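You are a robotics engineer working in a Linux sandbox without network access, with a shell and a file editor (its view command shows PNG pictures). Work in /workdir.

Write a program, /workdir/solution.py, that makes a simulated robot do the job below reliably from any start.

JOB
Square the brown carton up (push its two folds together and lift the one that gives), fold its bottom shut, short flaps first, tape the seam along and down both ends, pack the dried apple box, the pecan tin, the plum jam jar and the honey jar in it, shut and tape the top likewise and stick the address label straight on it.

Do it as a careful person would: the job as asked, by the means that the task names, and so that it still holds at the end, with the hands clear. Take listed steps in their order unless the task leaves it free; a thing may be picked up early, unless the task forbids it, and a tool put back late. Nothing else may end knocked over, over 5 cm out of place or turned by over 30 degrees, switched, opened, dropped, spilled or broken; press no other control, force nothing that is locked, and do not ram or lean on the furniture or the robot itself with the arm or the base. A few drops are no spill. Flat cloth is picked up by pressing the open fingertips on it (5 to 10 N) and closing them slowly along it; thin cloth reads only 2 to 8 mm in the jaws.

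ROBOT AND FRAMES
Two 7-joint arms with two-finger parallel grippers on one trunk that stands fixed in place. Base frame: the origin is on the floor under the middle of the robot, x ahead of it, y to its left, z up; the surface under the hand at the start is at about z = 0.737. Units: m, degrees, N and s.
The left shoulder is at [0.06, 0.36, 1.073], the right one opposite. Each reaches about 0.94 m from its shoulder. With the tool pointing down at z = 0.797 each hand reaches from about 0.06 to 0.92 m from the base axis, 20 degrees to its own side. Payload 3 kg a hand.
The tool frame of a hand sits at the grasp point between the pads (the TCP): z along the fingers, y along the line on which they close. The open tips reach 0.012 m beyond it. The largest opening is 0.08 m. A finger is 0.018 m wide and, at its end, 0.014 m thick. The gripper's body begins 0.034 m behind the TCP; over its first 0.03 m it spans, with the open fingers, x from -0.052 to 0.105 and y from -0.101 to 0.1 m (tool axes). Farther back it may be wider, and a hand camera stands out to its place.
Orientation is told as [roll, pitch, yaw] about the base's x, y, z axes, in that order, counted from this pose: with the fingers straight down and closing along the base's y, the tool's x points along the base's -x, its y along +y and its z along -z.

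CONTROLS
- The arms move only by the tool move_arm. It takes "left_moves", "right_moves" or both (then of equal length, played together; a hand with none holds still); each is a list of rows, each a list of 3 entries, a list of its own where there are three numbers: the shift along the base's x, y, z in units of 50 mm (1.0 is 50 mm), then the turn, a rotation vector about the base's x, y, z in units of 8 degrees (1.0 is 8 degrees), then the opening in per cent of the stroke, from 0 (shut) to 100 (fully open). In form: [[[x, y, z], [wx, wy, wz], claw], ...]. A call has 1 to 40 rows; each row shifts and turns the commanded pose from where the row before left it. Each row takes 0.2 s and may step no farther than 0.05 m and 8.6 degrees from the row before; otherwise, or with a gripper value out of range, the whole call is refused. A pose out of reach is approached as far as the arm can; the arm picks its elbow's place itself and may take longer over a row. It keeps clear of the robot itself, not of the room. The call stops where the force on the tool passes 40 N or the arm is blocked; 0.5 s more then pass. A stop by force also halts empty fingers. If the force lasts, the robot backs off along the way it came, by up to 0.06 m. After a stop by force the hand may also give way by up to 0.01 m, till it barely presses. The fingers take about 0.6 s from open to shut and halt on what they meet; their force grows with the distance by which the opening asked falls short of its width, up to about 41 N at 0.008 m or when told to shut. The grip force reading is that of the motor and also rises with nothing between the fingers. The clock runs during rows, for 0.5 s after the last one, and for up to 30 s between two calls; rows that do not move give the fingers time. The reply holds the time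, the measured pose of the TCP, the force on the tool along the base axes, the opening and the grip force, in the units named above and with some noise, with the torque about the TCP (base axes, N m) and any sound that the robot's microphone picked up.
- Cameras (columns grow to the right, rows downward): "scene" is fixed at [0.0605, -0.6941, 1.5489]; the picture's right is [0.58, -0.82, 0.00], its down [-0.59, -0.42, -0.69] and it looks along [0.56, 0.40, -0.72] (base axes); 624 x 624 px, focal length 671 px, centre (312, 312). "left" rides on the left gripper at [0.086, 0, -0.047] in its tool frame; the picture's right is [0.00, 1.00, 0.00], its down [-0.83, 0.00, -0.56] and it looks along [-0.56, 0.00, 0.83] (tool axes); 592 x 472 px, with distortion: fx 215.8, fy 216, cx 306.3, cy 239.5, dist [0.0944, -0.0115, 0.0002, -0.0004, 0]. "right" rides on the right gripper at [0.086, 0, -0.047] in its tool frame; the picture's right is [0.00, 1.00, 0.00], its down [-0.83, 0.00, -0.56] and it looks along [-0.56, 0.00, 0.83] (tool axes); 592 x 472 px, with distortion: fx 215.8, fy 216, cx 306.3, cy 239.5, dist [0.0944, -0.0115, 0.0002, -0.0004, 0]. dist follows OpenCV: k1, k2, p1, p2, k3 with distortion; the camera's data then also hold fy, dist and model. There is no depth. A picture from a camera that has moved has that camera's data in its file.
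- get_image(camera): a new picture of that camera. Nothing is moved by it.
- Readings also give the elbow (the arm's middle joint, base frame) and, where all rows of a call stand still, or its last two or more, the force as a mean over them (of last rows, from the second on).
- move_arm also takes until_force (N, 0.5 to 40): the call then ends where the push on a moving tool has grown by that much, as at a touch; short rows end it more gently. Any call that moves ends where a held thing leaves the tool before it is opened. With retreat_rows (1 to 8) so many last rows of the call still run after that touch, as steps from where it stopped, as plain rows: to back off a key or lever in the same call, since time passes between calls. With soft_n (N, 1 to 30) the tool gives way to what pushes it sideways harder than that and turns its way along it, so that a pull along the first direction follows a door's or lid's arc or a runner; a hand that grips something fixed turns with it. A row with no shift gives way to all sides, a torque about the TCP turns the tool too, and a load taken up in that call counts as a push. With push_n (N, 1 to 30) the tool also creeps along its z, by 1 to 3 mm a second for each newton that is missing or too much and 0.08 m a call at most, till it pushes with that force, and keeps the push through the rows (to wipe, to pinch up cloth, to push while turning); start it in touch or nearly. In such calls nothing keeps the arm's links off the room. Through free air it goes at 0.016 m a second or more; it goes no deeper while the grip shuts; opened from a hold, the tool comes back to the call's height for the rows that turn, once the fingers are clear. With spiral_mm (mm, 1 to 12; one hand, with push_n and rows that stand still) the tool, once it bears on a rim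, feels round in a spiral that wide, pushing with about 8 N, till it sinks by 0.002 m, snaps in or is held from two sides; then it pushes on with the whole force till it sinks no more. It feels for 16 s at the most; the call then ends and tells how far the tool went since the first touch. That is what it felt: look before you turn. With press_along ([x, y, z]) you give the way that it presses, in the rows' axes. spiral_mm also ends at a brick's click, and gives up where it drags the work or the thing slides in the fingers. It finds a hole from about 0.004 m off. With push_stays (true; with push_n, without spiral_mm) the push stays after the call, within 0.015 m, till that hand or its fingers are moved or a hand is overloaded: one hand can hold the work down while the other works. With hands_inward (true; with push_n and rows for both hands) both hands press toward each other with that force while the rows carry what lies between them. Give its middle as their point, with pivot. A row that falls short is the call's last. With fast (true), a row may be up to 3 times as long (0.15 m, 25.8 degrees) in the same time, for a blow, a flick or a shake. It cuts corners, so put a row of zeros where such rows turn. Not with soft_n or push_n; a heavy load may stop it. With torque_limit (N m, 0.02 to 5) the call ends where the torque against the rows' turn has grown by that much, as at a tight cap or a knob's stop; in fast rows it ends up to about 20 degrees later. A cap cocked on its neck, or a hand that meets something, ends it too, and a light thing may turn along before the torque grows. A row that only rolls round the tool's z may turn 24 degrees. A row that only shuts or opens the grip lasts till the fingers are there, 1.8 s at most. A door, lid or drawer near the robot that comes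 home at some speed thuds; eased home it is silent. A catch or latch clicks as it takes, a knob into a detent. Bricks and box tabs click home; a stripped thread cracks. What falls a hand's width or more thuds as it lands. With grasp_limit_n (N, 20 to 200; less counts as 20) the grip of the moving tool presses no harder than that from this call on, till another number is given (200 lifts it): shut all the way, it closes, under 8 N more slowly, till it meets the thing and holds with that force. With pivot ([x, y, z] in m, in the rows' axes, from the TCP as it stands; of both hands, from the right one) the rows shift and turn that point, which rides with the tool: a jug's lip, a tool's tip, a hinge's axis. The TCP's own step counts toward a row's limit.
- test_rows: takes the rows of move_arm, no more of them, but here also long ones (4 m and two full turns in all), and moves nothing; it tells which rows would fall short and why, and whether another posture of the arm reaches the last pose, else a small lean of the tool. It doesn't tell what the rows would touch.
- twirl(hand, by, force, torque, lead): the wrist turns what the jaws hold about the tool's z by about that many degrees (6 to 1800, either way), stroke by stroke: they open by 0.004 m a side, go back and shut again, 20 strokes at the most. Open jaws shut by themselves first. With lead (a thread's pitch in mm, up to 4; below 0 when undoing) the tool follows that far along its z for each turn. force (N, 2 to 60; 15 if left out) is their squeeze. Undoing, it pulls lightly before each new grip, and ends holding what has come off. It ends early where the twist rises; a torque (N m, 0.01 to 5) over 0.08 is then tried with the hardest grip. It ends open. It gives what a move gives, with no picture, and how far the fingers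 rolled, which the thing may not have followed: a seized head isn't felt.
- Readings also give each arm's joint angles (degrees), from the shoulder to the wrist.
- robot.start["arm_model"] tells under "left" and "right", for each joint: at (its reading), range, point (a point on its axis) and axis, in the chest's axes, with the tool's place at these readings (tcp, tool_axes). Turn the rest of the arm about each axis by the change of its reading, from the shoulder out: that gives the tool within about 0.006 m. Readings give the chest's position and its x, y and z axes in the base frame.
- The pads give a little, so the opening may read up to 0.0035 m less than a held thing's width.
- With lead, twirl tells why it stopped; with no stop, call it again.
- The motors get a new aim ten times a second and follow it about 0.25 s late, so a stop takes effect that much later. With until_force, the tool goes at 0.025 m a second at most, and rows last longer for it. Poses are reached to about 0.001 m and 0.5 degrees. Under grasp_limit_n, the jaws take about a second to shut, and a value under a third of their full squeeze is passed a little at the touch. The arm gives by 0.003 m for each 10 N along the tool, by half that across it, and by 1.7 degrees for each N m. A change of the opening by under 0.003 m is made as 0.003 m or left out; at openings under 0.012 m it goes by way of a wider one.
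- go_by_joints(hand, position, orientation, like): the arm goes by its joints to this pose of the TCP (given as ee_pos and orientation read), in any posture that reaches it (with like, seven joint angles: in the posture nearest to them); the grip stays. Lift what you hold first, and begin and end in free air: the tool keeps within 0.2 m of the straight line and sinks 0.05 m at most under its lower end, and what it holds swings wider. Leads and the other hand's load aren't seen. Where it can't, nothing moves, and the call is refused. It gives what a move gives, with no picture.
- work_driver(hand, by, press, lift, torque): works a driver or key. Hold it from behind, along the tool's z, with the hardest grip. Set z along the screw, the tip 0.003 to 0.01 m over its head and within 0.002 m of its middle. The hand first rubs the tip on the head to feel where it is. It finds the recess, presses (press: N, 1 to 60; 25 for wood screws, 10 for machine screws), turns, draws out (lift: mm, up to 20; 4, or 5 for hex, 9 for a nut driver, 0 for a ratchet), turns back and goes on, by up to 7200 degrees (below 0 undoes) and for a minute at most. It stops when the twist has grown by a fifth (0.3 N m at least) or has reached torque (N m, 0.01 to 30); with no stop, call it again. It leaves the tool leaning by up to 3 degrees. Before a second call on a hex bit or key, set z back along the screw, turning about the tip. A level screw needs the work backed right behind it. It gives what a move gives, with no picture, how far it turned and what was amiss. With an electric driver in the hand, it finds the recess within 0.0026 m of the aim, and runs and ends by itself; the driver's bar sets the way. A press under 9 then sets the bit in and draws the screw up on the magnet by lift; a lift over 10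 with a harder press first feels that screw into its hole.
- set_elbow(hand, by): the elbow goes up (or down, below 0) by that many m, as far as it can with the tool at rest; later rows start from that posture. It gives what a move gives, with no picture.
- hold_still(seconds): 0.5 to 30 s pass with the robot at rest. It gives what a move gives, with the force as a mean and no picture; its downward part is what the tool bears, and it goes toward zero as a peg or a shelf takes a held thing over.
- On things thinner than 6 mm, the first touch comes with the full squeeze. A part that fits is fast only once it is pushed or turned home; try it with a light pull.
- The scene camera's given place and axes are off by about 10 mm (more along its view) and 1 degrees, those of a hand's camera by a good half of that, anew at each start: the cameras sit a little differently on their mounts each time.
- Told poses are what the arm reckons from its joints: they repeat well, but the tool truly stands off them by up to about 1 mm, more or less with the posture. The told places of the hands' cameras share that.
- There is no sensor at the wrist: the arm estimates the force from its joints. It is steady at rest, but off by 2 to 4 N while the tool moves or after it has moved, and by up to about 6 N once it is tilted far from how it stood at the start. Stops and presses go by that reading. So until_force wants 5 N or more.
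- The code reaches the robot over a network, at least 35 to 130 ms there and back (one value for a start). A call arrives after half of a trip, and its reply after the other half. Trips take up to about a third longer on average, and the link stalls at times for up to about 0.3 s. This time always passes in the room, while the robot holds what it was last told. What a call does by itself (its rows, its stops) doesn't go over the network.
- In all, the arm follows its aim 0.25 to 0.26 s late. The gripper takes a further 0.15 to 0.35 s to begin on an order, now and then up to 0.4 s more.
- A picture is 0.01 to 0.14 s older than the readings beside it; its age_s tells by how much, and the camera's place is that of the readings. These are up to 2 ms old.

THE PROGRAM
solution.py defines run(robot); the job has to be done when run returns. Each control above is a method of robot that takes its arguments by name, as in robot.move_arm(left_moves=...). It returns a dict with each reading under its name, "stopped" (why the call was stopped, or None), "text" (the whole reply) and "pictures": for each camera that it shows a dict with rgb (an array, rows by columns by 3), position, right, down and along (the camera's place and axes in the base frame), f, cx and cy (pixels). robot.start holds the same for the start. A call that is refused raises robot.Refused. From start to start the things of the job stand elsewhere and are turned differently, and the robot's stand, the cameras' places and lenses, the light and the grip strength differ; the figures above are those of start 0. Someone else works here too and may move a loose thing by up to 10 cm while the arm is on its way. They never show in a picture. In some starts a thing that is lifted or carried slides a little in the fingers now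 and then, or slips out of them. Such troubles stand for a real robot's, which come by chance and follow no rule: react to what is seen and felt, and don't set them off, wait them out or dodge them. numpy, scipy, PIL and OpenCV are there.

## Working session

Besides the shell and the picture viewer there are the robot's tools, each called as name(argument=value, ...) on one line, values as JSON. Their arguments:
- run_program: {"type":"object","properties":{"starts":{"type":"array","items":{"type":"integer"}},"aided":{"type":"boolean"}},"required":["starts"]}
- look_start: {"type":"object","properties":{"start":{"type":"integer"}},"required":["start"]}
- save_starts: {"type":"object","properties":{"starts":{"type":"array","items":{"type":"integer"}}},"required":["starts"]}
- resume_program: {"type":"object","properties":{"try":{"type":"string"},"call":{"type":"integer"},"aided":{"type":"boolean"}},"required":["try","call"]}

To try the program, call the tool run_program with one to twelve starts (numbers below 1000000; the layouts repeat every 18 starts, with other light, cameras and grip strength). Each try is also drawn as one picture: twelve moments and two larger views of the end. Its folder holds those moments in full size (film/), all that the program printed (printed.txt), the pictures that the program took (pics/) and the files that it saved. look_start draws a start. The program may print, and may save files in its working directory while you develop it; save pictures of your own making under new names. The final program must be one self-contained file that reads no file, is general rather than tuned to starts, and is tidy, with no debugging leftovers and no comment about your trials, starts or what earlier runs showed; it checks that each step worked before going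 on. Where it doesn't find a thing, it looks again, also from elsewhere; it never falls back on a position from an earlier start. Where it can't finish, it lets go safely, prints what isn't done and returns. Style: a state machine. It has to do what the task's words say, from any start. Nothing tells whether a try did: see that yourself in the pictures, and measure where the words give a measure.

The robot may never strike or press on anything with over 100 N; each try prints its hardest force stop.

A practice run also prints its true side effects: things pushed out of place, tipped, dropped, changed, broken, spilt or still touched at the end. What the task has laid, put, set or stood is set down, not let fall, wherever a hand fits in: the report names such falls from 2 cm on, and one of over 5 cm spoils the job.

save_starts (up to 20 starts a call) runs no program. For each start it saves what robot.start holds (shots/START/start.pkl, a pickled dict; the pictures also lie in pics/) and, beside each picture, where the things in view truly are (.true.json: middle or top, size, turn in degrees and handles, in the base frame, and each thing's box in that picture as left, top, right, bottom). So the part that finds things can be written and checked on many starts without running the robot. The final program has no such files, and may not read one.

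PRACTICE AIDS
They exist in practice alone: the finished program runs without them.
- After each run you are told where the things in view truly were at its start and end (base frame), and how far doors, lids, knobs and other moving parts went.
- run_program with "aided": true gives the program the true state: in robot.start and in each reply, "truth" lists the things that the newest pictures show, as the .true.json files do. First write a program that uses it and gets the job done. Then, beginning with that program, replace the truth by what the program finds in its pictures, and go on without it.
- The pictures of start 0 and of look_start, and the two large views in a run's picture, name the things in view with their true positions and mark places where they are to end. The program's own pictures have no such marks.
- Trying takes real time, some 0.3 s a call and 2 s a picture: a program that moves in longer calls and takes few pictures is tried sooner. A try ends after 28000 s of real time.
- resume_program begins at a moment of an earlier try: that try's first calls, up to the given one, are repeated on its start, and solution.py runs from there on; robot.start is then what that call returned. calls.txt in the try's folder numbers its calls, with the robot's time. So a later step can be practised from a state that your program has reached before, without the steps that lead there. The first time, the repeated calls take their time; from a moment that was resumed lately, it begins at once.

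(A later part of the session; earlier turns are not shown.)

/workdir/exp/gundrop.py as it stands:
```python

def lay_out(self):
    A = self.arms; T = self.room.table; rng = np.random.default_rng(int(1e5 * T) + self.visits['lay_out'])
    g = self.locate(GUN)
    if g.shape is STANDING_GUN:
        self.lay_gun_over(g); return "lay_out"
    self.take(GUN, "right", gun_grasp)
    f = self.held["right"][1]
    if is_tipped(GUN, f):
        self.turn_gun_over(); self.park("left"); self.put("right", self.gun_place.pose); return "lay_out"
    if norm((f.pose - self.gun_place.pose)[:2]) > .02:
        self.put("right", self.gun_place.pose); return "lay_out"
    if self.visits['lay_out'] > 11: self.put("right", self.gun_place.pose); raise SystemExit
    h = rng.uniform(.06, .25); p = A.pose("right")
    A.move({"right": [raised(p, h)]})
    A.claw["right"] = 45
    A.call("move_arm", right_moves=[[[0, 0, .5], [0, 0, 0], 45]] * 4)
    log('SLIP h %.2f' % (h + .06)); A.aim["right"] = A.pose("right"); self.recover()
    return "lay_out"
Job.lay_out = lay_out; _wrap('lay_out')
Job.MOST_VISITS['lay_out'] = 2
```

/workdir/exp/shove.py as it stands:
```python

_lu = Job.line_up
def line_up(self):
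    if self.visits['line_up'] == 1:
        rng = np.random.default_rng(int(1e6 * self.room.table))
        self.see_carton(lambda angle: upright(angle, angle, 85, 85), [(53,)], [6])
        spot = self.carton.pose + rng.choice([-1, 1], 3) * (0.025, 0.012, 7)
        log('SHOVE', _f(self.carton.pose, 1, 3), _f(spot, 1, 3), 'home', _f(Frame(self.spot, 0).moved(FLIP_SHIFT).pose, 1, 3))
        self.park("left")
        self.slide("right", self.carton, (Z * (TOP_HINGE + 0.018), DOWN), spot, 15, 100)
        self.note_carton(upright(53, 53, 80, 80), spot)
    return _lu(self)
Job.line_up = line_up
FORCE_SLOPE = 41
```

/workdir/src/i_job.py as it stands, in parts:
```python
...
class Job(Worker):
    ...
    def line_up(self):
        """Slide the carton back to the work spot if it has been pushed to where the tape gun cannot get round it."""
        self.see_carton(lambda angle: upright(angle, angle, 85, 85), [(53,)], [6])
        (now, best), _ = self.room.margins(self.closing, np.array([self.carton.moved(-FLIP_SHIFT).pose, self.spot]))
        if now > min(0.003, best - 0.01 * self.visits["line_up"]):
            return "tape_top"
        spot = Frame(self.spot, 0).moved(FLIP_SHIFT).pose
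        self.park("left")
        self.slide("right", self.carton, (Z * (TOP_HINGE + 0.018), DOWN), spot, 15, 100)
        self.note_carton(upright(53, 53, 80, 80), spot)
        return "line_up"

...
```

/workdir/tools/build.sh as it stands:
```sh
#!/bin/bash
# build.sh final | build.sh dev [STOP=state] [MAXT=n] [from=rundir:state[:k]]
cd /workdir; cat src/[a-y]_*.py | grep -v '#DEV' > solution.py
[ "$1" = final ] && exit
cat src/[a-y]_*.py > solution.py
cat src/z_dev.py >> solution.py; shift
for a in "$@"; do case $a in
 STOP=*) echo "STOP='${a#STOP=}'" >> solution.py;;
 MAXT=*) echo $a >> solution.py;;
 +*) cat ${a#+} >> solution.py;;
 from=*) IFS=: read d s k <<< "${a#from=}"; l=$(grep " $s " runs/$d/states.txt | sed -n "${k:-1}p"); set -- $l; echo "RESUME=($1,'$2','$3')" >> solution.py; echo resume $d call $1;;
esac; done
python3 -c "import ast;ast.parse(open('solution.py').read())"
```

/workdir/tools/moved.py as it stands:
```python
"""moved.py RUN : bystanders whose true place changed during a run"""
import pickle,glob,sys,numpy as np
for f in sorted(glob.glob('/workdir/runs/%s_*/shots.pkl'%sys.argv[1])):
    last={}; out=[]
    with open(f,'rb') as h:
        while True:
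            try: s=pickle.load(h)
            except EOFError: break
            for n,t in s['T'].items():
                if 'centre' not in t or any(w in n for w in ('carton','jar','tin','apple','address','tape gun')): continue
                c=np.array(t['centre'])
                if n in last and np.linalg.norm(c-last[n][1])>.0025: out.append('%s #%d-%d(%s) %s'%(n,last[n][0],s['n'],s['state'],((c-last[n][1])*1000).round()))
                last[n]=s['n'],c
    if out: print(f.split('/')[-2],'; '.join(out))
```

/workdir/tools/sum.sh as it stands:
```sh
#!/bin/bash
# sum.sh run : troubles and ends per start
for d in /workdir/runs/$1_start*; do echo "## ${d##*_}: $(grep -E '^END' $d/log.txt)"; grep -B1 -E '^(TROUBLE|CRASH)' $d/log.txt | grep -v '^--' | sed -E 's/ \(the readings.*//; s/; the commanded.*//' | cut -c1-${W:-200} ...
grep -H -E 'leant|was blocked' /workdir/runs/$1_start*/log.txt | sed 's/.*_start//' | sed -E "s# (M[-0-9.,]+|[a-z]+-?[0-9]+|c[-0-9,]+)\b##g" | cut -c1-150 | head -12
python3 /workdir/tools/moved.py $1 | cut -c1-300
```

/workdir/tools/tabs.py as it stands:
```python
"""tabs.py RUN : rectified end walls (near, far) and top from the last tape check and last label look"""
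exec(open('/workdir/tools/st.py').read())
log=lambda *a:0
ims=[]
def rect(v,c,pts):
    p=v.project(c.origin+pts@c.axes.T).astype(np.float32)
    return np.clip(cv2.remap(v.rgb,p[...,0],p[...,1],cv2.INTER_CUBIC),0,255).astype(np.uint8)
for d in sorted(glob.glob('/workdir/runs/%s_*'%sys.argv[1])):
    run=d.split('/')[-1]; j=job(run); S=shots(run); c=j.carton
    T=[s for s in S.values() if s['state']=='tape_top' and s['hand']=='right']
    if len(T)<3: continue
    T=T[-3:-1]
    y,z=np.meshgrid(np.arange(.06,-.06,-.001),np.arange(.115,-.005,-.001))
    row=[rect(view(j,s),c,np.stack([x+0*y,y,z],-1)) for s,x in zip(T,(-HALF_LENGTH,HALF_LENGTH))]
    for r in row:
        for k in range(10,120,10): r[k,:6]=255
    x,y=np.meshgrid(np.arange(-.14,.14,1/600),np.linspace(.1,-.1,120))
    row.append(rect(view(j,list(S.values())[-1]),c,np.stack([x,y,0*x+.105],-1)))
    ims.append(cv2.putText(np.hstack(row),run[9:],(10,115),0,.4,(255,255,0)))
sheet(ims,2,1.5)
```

run_program(starts=[2013,2022,2012,2018,2021,1133], aided=true)

```text
start 2013: the program ran to its end; ended at 1257 s after 639 calls; force stops 0; side effects: none; picture: runs/087_start2013/film.png
truly, at the start (base frame, m): brown carton middle [0.733, -0.28, 0.746], turned -114.0 degrees; dried apple box middle [0.571, 0.111, 0.761], turned -20.0 degrees; brown carton inside top [0.692, -0.261, 0.833], turned -114.0 degrees; pecan tin middle [0.714, 0.053, 0.759], turned -134.0 degrees; plum jam jar middle [0.881, -0.159, 0.773], turned -37.0 degrees; honey jar middle [0.576, -0.004, 0.773], turned -103.0 degrees; address label middle [0.837, 0.005, 0.819], turned -79.0 degrees; brown carton back bottom flap middle [0.577, -0.396, 0.756], turned to 0.0 degrees (shut 90.0, open 0.0); brown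 carton right bottom flap middle [0.566, -0.429, 0.749], turned to -0.0 degrees (shut 90.0, open 0.0); brown carton back wall middle [0.662, -0.434, 0.756], turned to 178.0 degrees (shut 90.0, open 0.0); brown carton right wall middle [0.648, -0.467, 0.749], turned to 2.0 degrees (shut 90.0, open 0.0); brown carton front bottom flap middle [0.647, -0.241, 0.746], turned to 0.0 degrees (shut 90.0, open 0.0); brown carton left bottom flap middle [0.665, -0.21, 0.753], turned to 0.0 degrees (shut 90.0, open 0.0); brown carton back top flap middle [0.748, -0.473, 0.756], turned to 0.0 degrees (shut 90.0, open 0.0); brown carton left wall middle [0.747, -0.248, 0.753], turned to 2.0 degrees (shut 90.0, open 0.0); brown carton right top flap middle [0.73, -0.503, 0.749], turned to -0.0 degrees (shut 90.0, open 0.0)
truly, at the end (base frame, m): brown carton middle [0.606, -0.306, 0.797], turned 173.0 degrees; address label middle [0.622, -0.178, 0.849], turned -97.0 degrees
truly, parts that move: brown carton back bottom flap turns from 90 (shut) to 0 (open) degrees: 0 at the start, 0 to 90.3 on the way, 90 at the end; brown carton right bottom flap turns from 90 (shut) to 0 (open) degrees: -0 at the start, -0 to 145 on the way, 89.7 at the end; brown carton back wall turns from 90 (shut) to 0 (open) degrees: 178 at the start, 45 to 178 on the way, 92.3 at the end; brown carton right wall turns from 90 (shut) to 0 (open) degrees: 2 at the start, 2 to 135 on the way, 87.7 at the end; brown carton front bottom flap turns from 90 (shut) to 0 (open) degrees: 0 at the start, -0.1 to 90.3 on the way, 90 at the end; brown carton left bottom flap turns from 90 (shut) to 0 (open) degrees: 0 at the start, 0 to 146.1 on the way, 89.7 at the end; brown carton back top flap turns from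 90 (shut) to 0 (open) degrees: 0 at the start, -5.3 to 90.3 on the way, 90.2 at the end; brown carton left wall turns from 90 (shut) to 0 (open) degrees: 2 at the start, 2 to 135 on the way, 87.7 at the end
The carton is packed, taped and labelled.

start 2022: the program ran to its end; ended at 1273 s after 627 calls; force stops 0; side effects: none; picture: runs/087_start2022/film.png
truly, at the start (base frame, m): brown carton middle [0.454, -0.181, 0.737], turned -70.0 degrees; dried apple box middle [0.344, 0.191, 0.752], turned -89.0 degrees; brown carton inside top [0.412, -0.197, 0.824], turned -70.0 degrees; pecan tin middle [0.448, 0.237, 0.75], turned -69.0 degrees; plum jam jar middle [0.493, 0.058, 0.764], turned -89.0 degrees; honey jar middle [0.394, 0.026, 0.764], turned -93.0 degrees; address label middle [0.597, 0.122, 0.81], turned -79.0 degrees; label feeder middle [0.623, 0.127, 0.773], turned -79.0 degrees; brown carton left wall middle [0.442, -0.148, 0.744], turned to 2.0 degrees (shut 90.0, open 0.0); brown carton left top flap middle [0.526, -0.117, 0.744], turned to 0.0 degrees (shut 90.0, open 0.0); brown carton front top flap middle [0.542, -0.149, 0.737], turned to 0.0 degrees (shut 90.0, open 0.0); brown carton back wall middle [0.513, -0.341, 0.747], turned to 178.0 degrees (shut 90.0, open 0.0); brown carton left bottom flap middle [0.357, -0.179, 0.744], turned to 0.0 degrees (shut 90.0, open 0.0); brown carton back top flap middle [0.601, -0.308, 0.747], turned to 0.0 degrees (shut 90.0, open 0.0); brown carton front bottom flap middle [0.366, -0.214, 0.737], turned to 0.0 degrees (shut 90.0, open 0.0); brown carton back bottom flap middle [0.425, -0.373, 0.747], turned to 0.0 degrees (shut 90.0, open 0.0)
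truly, at the end (base frame, m): brown carton middle [0.553, -0.3, 0.787], turned -174.0 degrees; address label middle [0.535, -0.173, 0.84], turned -84.0 degrees; strainer hopper middle [0.548, 0.595, 0.771], turned -85.0 degrees; red tape gun middle [0.604, -0.578, 0.764], turned 22.0 degrees
truly, parts that move: brown carton left wall turns from 90 (shut) to 0 (open) degrees: 2 at the start, 2 to 135 on the way, 87.8 at the end; brown carton left top flap turns from 90 (shut) to 0 (open) degrees: 0 at the start, -0.5 to 131.4 on the way, 90 at the end; brown carton front top flap turns from 90 (shut) to 0 (open) degrees: 0 at the start, -85.9 to 90.3 on the way, 90.2 at the end; brown carton back wall turns from 90 (shut) to 0 (open) degrees: 178 at the start, 45 to 178 on the way, 92.2 at the end; brown carton left bottom flap turns from 90 (shut) to 0 (open) degrees: 0 at the start, 0 to 144.9 on the way, 89.7 at the end; brown carton back top flap turns from 90 (shut) to 0 (open) degrees: 0 at the start, -6.1 to 90.3 on the way, 90.2 at the end; brown carton front bottom flap turns from 90 (shut) to 0 (open) degrees: 0 at the start, 0 to 90.3 on the way, 90 at the end; brown carton back bottom flap turns from 90 (shut) to 0 (open) degrees: 0 at the start, 0 to 90.3 on the way, 90 at the end
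The carton is packed, taped and labelled.

start 2012: the program ran to its end; ended at 1273 s after 620 calls; force stops 0; side effects: none; picture: runs/087_start2012/film.png
truly, at the start (base frame, m): brown carton middle [0.48, -0.347, 0.737], turned -83.0 degrees; dried apple box middle [0.462, 0.089, 0.752], turned -113.0 degrees; brown carton inside top [0.436, -0.353, 0.824], turned -83.0 degrees; pecan tin middle [0.577, -0.002, 0.75], turned 118.0 degrees; plum jam jar middle [0.489, -0.14, 0.764], turned -73.0 degrees; honey jar middle [0.435, -0.057, 0.764], turned -179.0 degrees; address label middle [0.701, -0.041, 0.81], turned -99.0 degrees; brown carton left bottom flap middle [0.386, -0.323, 0.744], turned to 0.0 degrees (shut 90.0, open 0.0); brown carton left wall middle [0.476, -0.312, 0.744], turned to 2.0 degrees (shut 90.0, open 0.0); brown carton front bottom flap middle [0.387, -0.358, 0.737], turned to 0.0 degrees (shut 90.0, open 0.0); brown carton left top flap middle [0.565, -0.301, 0.744], turned to 0.0 degrees (shut 90.0, open 0.0); brown carton front top flap middle [0.573, -0.336, 0.737], turned to 0.0 degrees (shut 90.0, open 0.0); brown carton back bottom flap middle [0.407, -0.527, 0.747], turned to 0.0 degrees (shut 90.0, open 0.0); brown carton back wall middle [0.5, -0.516, 0.747], turned to 178.0 degrees (shut 90.0, open 0.0); label feeder middle [0.727, -0.045, 0.773], turned -99.0 degrees; brown carton back top flap middle [0.594, -0.504, 0.747], turned to 0.0 degrees (shut 90.0, open 0.0)
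truly, at the end (base frame, m): brown carton middle [0.506, -0.468, 0.787], turned -177.0 degrees; address label middle [0.501, -0.339, 0.84], turned -87.0 degrees; brown carton front top flap middle [0.504, -0.424, 0.838], turned to 90.2 degrees (shut 90.0, open 0.0); brown carton right top flap middle [0.42, -0.383, 0.834], turned to 90.0 degrees (shut 90.0, open 0.0); brown carton right wall middle [0.377, -0.387, 0.787], turned to 87.8 degrees (shut 90.0, open 0.0); red tape gun middle [0.586, -0.706, 0.764], turned 0.0 degrees; brown carton back top flap middle [0.494, -0.338, 0.838], turned to 90.2 degrees (shut 90.0, open 0.0); brown carton left top flap middle [0.578, -0.379, 0.834], turned to 90.0 degrees (shut 90.0, open 0.0)
truly, parts that move: brown carton left bottom flap turns from 90 (shut) to 0 (open) degrees: 0 at the start, 0 to 147.6 on the way, 89.7 at the end; brown carton left wall turns from 90 (shut) to 0 (open) degrees: 2 at the start, 2 to 135 on the way, 87.8 at the end; brown carton front bottom flap turns from 90 (shut) to 0 (open) degrees: 0 at the start, 0 to 90.3 on the way, 90 at the end; brown carton left top flap turns from 90 (shut) to 0 (open) degrees: 0 at the start, -0.5 to 135.7 on the way, 90 at the end; brown carton front top flap turns from 90 (shut) to 0 (open) degrees: 0 at the start, -86.2 to 90.3 on the way, 90.2 at the end; brown carton back bottom flap turns from 90 (shut) to 0 (open) degrees: 0 at the start, 0 to 90.3 on the way, 90 at the end; brown carton back wall turns from 90 (shut) to 0 (open) degrees: 178 at the start, 45 to 178 on the way, 92.2 at the end; brown carton back top flap turns from 90 (shut) to 0 (open) degrees: 0 at the start, -5.7 to 90.3 on the way, 90.2 at the end
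Trying to pack the goods: stopped in row 3 (right hand): the held thing left the tool; the commanded pose is now the measured one
The carton is packed, taped and labelled.

start 2018: the program ran to its end; ended at 1263 s after 631 calls; force stops 0; side effects: none; picture: runs/087_start2018/film.png
truly, at the start (base frame, m): brown carton middle [0.654, -0.03, 0.735], turned -98.0 degrees; dried apple box middle [0.476, 0.25, 0.75], turned -70.0 degrees; brown carton inside top [0.61, -0.024, 0.821], turned -98.0 degrees; pecan tin middle [0.639, 0.345, 0.748], turned -26.0 degrees; plum jam jar middle [0.6, 0.172, 0.761], turned 115.0 degrees; honey jar middle [0.462, 0.143, 0.761], turned -80.0 degrees; address label middle [0.701, 0.204, 0.808], turned -95.0 degrees; brown carton back bottom flap middle [0.538, -0.186, 0.745], turned to 0.0 degrees (shut 90.0, open 0.0); brown carton back wall middle [0.631, -0.198, 0.745], turned to 178.0 degrees (shut 90.0, open 0.0); brown carton front bottom flap middle [0.561, -0.017, 0.735], turned to 0.0 degrees (shut 90.0, open 0.0); brown carton left bottom flap middle [0.57, 0.017, 0.742], turned to 0.0 degrees (shut 90.0, open 0.0); label feeder middle [0.727, 0.201, 0.77], turned -95.0 degrees; brown carton left wall middle [0.659, 0.005, 0.742], turned to 2.0 degrees (shut 90.0, open 0.0); brown carton back top flap middle [0.724, -0.211, 0.745], turned to 0.0 degrees (shut 90.0, open 0.0); brown carton front top flap middle [0.747, -0.043, 0.735], turned to 0.0 degrees (shut 90.0, open 0.0); brown carton left top flap middle [0.748, -0.008, 0.742], turned to 0.0 degrees (shut 90.0, open 0.0)
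truly, at the end (base frame, m): brown carton middle [0.578, -0.249, 0.785], turned -167.0 degrees; address label middle [0.549, -0.122, 0.838], turned -76.0 degrees
truly, parts that move: brown carton back bottom flap turns from 90 (shut) to 0 (open) degrees: 0 at the start, 0 to 90.3 on the way, 90 at the end; brown carton back wall turns from 90 (shut) to 0 (open) degrees: 178 at the start, 45 to 178 on the way, 91.5 at the end; brown carton front bottom flap turns from 90 (shut) to 0 (open) degrees: 0 at the start, 0 to 90.3 on the way, 90 at the end; brown carton left bottom flap turns from 90 (shut) to 0 (open) degrees: 0 at the start, 0 to 146.6 on the way, 89.7 at the end; brown carton left wall turns from 90 (shut) to 0 (open) degrees: 2 at the start, 2 to 135 on the way, 88.5 at the end; brown carton back top flap turns from 90 (shut) to 0 (open) degrees: 0 at the start, -5.3 to 90.3 on the way, 90.2 at the end; brown carton front top flap turns from 90 (shut) to 0 (open) degrees: 0 at the start, -86.3 to 90.3 on the way, 90.2 at the end; brown carton left top flap turns from 90 (shut) to 0 (open) degrees: 0 at the start, -0.5 to 133.3 on the way, 90 at the end
The carton is packed, taped and labelled.

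start 2021: the program ran to its end; ended at 1197 s after 618 calls; force stops 0; side effects: none; picture: runs/087_start2021/film.png
truly, at the start (base frame, m): brown carton middle [0.622, -0.127, 0.747], turned -90.0 degrees; dried apple box middle [0.473, 0.182, 0.762], turned -56.0 degrees; brown carton inside top [0.578, -0.126, 0.834], turned -90.0 degrees; pecan tin middle [0.586, 0.22, 0.76], turned -176.0 degrees; plum jam jar middle [0.572, 0.139, 0.774], turned -98.0 degrees; honey jar middle [0.476, 0.031, 0.774], turned -84.0 degrees; address label middle [0.713, 0.138, 0.821], turned -90.0 degrees; brown carton back wall middle [0.621, -0.297, 0.757], turned to 178.0 degrees (shut 90.0, open 0.0); brown carton left wall middle [0.622, -0.092, 0.754], turned to 2.0 degrees (shut 90.0, open 0.0); brown carton back top flap middle [0.715, -0.297, 0.757], turned to 0.0 degrees (shut 90.0, open 0.0); brown carton back bottom flap middle [0.527, -0.296, 0.757], turned to 0.0 degrees (shut 90.0, open 0.0); brown carton right wall middle [0.621, -0.332, 0.75], turned to 2.0 degrees (shut 90.0, open 0.0); brown carton front top flap middle [0.716, -0.127, 0.747], turned to 0.0 degrees (shut 90.0, open 0.0); brown carton front bottom flap middle [0.528, -0.126, 0.747], turned to 0.0 degrees (shut 90.0, open 0.0); brown carton left top flap middle [0.712, -0.092, 0.754], turned to 0.0 degrees (shut 90.0, open 0.0); brown carton left bottom flap middle [0.532, -0.091, 0.754], turned to 0.0 degrees (shut 90.0, open 0.0)
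truly, at the end (base frame, m): brown carton middle [0.571, -0.201, 0.798], turned -169.0 degrees; address label middle [0.544, -0.075, 0.85], turned -78.0 degrees; red tape gun middle [0.629, -0.544, 0.774], turned 10.0 degrees
truly, parts that move: brown carton back wall turns from 90 (shut) to 0 (open) degrees: 178 at the start, 45 to 178 on the way, 92.3 at the end; brown carton left wall turns from 90 (shut) to 0 (open) degrees: 2 at the start, 2 to 135 on the way, 87.7 at the end; brown carton back top flap turns from 90 (shut) to 0 (open) degrees: 0 at the start, -6 to 90.3 on the way, 90.2 at the end; brown carton back bottom flap turns from 90 (shut) to 0 (open) degrees: 0 at the start, 0 to 90.3 on the way, 90 at the end; brown carton right wall turns from 90 (shut) to 0 (open) degrees: 2 at the start, 2 to 135 on the way, 87.7 at the end; brown carton front top flap turns from 90 (shut) to 0 (open) degrees: 0 at the start, -84.5 to 90.3 on the way, 90.2 at the end; brown carton front bottom flap turns from 90 (shut) to 0 (open) degrees: 0 at the start, 0 to 90.3 on the way, 90 at the end; brown carton left top flap turns from 90 (shut) to 0 (open) degrees: 0 at the start, -0.6 to 132.8 on the way, 90 at the end
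The carton is packed, taped and labelled.

start 1133: the program ran to its end; ended at 1148 s after 594 calls; force stops 0; side effects: none; picture: runs/087_start1133/film.png
truly, at the start (base frame, m): brown carton middle [0.495, -0.173, 0.749], turned -94.0 degrees; dried apple box middle [0.4, 0.125, 0.764], turned -91.0 degrees; brown carton inside top [0.451, -0.17, 0.836], turned -94.0 degrees; pecan tin middle [0.503, 0.152, 0.762], turned -2.0 degrees; plum jam jar middle [0.503, 0.235, 0.776], turned -37.0 degrees; honey jar middle [0.397, 0.006, 0.776], turned 71.0 degrees; address label middle [0.616, 0.051, 0.822], turned -90.0 degrees; label feeder middle [0.642, 0.051, 0.785], turned -90.0 degrees; brown carton back top flap middle [0.578, -0.348, 0.759], turned to 0.0 degrees (shut 90.0, open 0.0); brown carton back wall middle [0.484, -0.342, 0.759], turned to 178.0 degrees (shut 90.0, open 0.0); brown carton right top flap middle [0.572, -0.383, 0.752], turned to -0.0 degrees (shut 90.0, open 0.0); brown carton right wall middle [0.482, -0.378, 0.752], turned to 2.0 degrees (shut 90.0, open 0.0); brown carton back bottom flap middle [0.39, -0.336, 0.759], turned to 0.0 degrees (shut 90.0, open 0.0); brown carton front top flap middle [0.589, -0.179, 0.749], turned to 0.0 degrees (shut 90.0, open 0.0); brown carton right bottom flap middle [0.392, -0.371, 0.752], turned to -0.0 degrees (shut 90.0, open 0.0); brown carton left top flap middle [0.587, -0.144, 0.756], turned to 0.0 degrees (shut 90.0, open 0.0)
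truly, at the end (base frame, m): brown carton middle [0.547, -0.328, 0.799], turned -176.0 degrees; address label middle [0.537, -0.201, 0.852], turned -86.0 degrees; red tape gun middle [0.549, -0.616, 0.776], turned 22.0 degrees; strainer hopper middle [0.613, 0.565, 0.783], turned -91.0 degrees
truly, parts that move: brown carton back top flap turns from 90 (shut) to 0 (open) degrees: 0 at the start, -5.3 to 90.3 on the way, 90.2 at the end; brown carton back wall turns from 90 (shut) to 0 (open) degrees: 178 at the start, 45 to 178 on the way, 92.2 at the end; brown carton right top flap turns from 90 (shut) to 0 (open) degrees: -0 at the start, -0.3 to 133 on the way, 90 at the end; brown carton right wall turns from 90 (shut) to 0 (open) degrees: 2 at the start, 2 to 135 on the way, 87.8 at the end; brown carton back bottom flap turns from 90 (shut) to 0 (open) degrees: 0 at the start, 0 to 90.3 on the way, 90 at the end; brown carton front top flap turns from 90 (shut) to 0 (open) degrees: 0 at the start, -85.8 to 90.3 on the way, 90.2 at the end; brown carton right bottom flap turns from 90 (shut) to 0 (open) degrees: -0 at the start, -0 to 145.1 on the way, 89.7 at the end; brown carton left top flap turns from 90 (shut) to 0 (open) degrees: 0 at the start, -0.5 to 131.8 on the way, 90 at the end
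The carton is packed, taped and labelled.
```

```bash
cd /workdir; tools/build.sh final; tools/sum.sh 087; for d in runs/087_*; do echo $d; sed -n '/^SHOVE/,/== tape_top/p' $d/log.txt | grep -E "SHOVE|see carton| slide " | sed -E 's/ (btf|ftf|ltf|rtf|lw|rw|bw)[0-9]+//g; s/ c[-0-9,]+ y.*t90//; s/trust.*//; s/w80//; s/ R [-0-9]+,[-0-9]+,/ z/;s/#[0-9]+ slide//' | paste -s -d' ' | sed -E 's/ +/ /g' | cut -c1-700; grep "   tape" $d/log.txt; done; echo; sed -n '/== lay_out/,/== square/p' runs/087_start2022/log.txt | grep -E "==|see carton" | cut -c1-60; python3 tools/tabs.py 087
```

```text
## start1133: END press_label t1148 real1505
## start2012: END press_label t1273 real1607
#274 take R 465,92,792 F0,-0,0 w45  c512,-464,787 y-178 t90 !! stopped in row 3 (right hand): the held thing left the tool
TROUBLE pack stopped in row 3 (right hand): the held thing left the tool
## start2013: END press_label t1257 real1626
## start2018: END press_label t1263 real1606
## start2021: END press_label t1197 real1556
## start2022: END press_label t1273 real1642
runs/087_start1133
SHOVE 0.543,-0.254,4.485 0.568,-0.242,-2.515 home 0.540,-0.242,5.000 z873 F0,0,8 e4 z871 F-1,1,9 e4 z870 F-0,1,10 e5 z868 F-0,1,11 e5 z867 F-0,1,11 e5 z865 F-0,-0,12 w79 e5 z865 F0,2,13 w79 e6 z864 F1,-5,14 e6 see carton 0.571,-0.243,-1.391 [53.1] z873 F0,-1,7 e4 z871 F1,0,8 e4 z869 F-0,0,8 e4 z867 F0,1,9 e5 z865 F1,0,10 w79 e5 z865 F-1,-0,13 w79 e6 z864 F5,-2,14 e6 see carton 0.542,-0.244,4.034 [52.7] 
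   tape [67.8 71.  71.  73.5] [array([72.3, 79.6], dtype=float32), array([42.1, 51.6], dtype=float32)]
   tape [62.2 67.1 67.3 70. ] [array([62.7, 66.1], dtype=float32), array([49.6, 50.9], dtype=float32)]
runs/087_start2012
SHOVE 0.503,-0.384,1.715 0.528,-0.396,8.715 home 0.500,-0.381,2.500 z860 F1,1,9 M-0.3,0.0,0.5 e4 z858 F-1,1,9 w79 M-0.3,-0.2,0.5 e4 z856 F-0,1,10 w79 M-0.2,-0.1,0.5 e4 z855 F-1,0,11 w79 M-0.2,0.0,0.5 e4 z854 F-0,2,10 w79 e4 z852 F-1,1,11 w79 M-0.3,-0.1,0.3 e5 z852 F-2,1,14 w79 M-0.3,0.0,0.4 e6 z852 F4,-4,12 e6 see carton 0.528,-0.399,7.645 [53.5] z860 F-1,1,10 e4 z858 F-1,0,9 w79 e4 z856 F-1,1,9 w79 e3 z855 F-0,1,9 w79 e4 z853 F0,0,10 w79 e4 z852 F1,0,11 w79 e5 z852 F-0,0,14 w79 e6 z852 F6,-3,12 e6 see carton 0.504,-0.381,3.162 [52.6] 
   tape [76.6 81.2 82.6 84.9] [array([119.4, 121.9], dtype=float32), array([40.3, 42.6], dtype=float32)]
   tape [70.3 75.  79.2 79.9] [array([100.7, 108. ], dtype=float32), array([52.5, 60.1], dtype=float32)]
runs/087_start2013
SHOVE 0.603,-0.224,-11.496 0.578,-0.236,-4.496 home 0.620,-0.217,-7.500 z869 F1,-1,9 w79 e4 z868 F1,-2,10 w79 e5 z866 F2,-1,10 w79 e5 z864 F2,1,11 w79 e5 z863 F1,-1,12 w79 e5 z862 F1,-2,12 w79 e5 z861 F1,-1,13 w79 e5 z861 F8,-0,13 e7 see carton 0.583,-0.238,-5.637 [53.] z870 F0,-1,9 e5 z868 F1,0,10 e5 z866 F0,-1,10 w79 e5 z866 F0,0,11 w79 e5 z864 F2,0,11 w79 e6 z862 F-1,-2,11 w79 e5 z862 F-0,-0,12 w79 e6 z861 F-1,-0,13 w79 e6 z861 F-7,-4,16 w79 e5 see carton 0.618,-0.219,-6.870 [52.5] 
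   tape [82.3 87.  88.2 89. ] [array([137.6, 144.6], dtype=float32), array([20. , 21.8], dtype=float32)]
   tape [84.6 86.2 86.5 87.2] [array([134.8, 152.6], dtype=float32), array([48.2, 52.3], dtype=float32)]
runs/087_start2018
SHOVE 0.550,-0.159,12.119 0.575,-0.171,19.119 home 0.550,-0.154,12.500 z859 F1,1,11 M-0.1,0.3,0.4 e5 z858 F0,1,12 M-0.1,0.2,0.4 e5 z857 F0,2,11 e5 z856 F1,1,12 e5 z855 F-1,2,13 e5 z850 F6,-2,10 e5 see carton 0.575,-0.176,16.018 [53.3] z857 F-1,0,10 e3 z856 F-1,1,11 e4 z855 F-1,0,12 e4 z854 F-1,1,13 e4 z850 F3,-3,13 e6 see carton 0.560,-0.163,13.441 [52.1] 
   tape [68.3 68.7 71.4 72. ] [array([110.8, 115.3], dtype=float32), array([47.1, 52.8], dtype=float32)]
   tape [66.7 68.3 69.5 70.4] [array([89.1, 95.2], dtype=float32), array([55.5, 59.1], dtype=float32)]
runs/087_start2021
SHOVE 0.551,-0.122,10.378 0.576,-0.110,3.378 home 0.550,-0.114,12.500 z871 F2,1,9 w79 e4 z869 F2,1,9 w79 e4 z867 F1,1,9 w79 e4 z866 F-0,1,10 w79 e5 z864 F1,0,11 w79 e5 z863 F-1,0,11 w79 e5 z862 F-2,-0,13 w79 e6 z862 F4,-5,12 w79 e6 see carton 0.579,-0.112,4.634 [52.3] z870 F1,0,7 w79 e3 z869 F1,-2,9 w79 e4 z867 F2,-1,10 w79 e4 z864 F0,-2,10 w79 e4 z864 F2,-1,11 w79 e5 z862 F-1,-0,11 w79 e5 z862 F-2,-1,13 w79 e6 z862 F6,-3,14 w79 e7 see carton 0.553,-0.115,11.585 [52.1] 
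   tape [61.5 61.7 63.5 64.5] [array([104.1, 105.4], dtype=float32), array([35. , 60.8], dtype=float32)]
   tape [60.7 62.2 63.2 63.7] [array([ 98.3, 105.7], dtype=float32), array([42.4, 54.5], dtype=float32)]
runs/087_start2022
SHOVE 0.546,-0.219,6.539 0.521,-0.207,-0.461 home 0.540,-0.213,7.500 z860 F2,0,10 e4 z859 F2,-1,10 e4 z858 F1,-0,11 e5 z856 F1,0,11 e5 z855 F1,0,11 w79 e5 z854 F-0,1,12 w79 e4 z853 F0,1,12 w79 e5 z852 F0,1,14 w79 e5 z852 F7,-3,13 e6 see carton 0.524,-0.207,0.639 [52.5] z860 F3,-0,9 e4 z858 F2,-2,10 e4 z856 F2,0,10 e4 z855 F1,0,11 w79 e4 z854 F0,-0,12 w79 e4 z854 F-0,-0,12 w79 e5 z853 F-0,0,12 w79 e5 z852 F-0,0,14 w79 e5 z852 F4,-5,14 e6 see carton 0.542,-0.215,6.003 [52.4] 
   tape [64.4 65.1 66.3 69.2] [array([85.7, 90. ], dtype=float32), array([33.5, 38.9], dtype=float32)]
   tape [61.2 62.  64.8 67.6] [array([68.2, 73.3], dtype=float32), array([51.5, 62.5], dtype=float32)]

== lay_out @25 t53 real52
   see carton 0.484,-0.261,-69.931 [] trust 0.83 err 0,0 yaw
== lay_out @61 t138 real145
   see carton 0.468,-0.261,-81.322 [] trust 0.66 err 1,-0 ya
== lay_out @74 t165 real176
   see carton 0.450,-0.225,-84.980 [] trust 0.66 err 1,0 yaw
== square @81 t180 real193
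```

View /workdir/view/m.png

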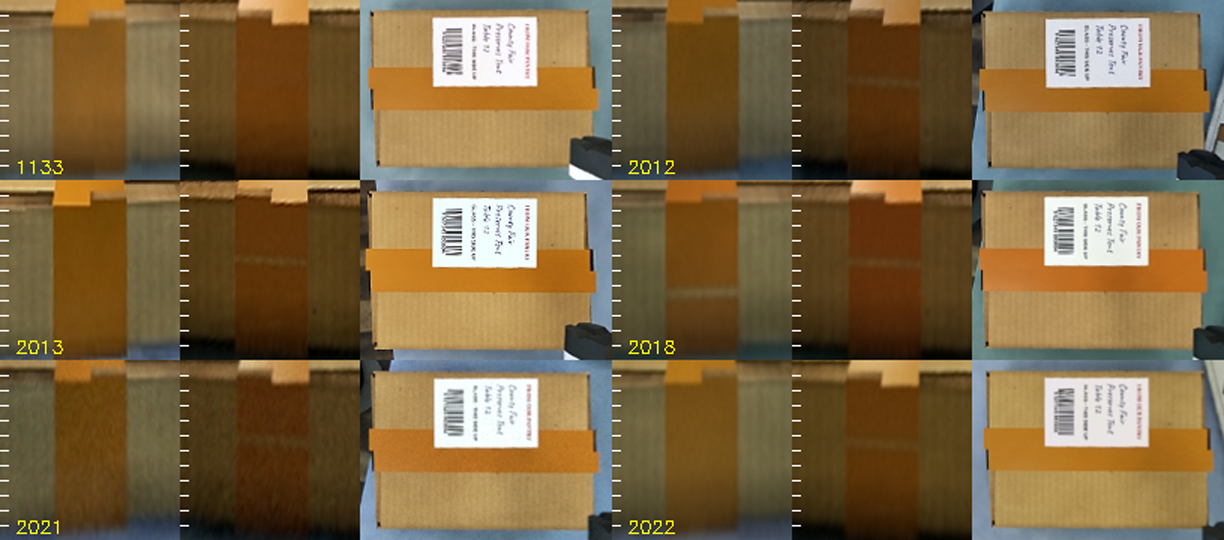

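```bash
cd /workdir; sed -i 's/Z \* (TOP_HINGE + 0.018), DOWN/Z * (TOP_HINGE + 0.012), DOWN/' src/i_job.py exp/shove.py; sed -i "s/MOST_VISITS\['lay_out'\] = 2/MOST_VISITS['lay_out'] = 18/" exp/gundrop.py; tools/build.sh dev MAXT=6 +exp/gundrop.py; tail -2 solution.py
```

```text
Job.lay_out = lay_out; _wrap('lay_out')
Job.MOST_VISITS['lay_out'] = 18
```

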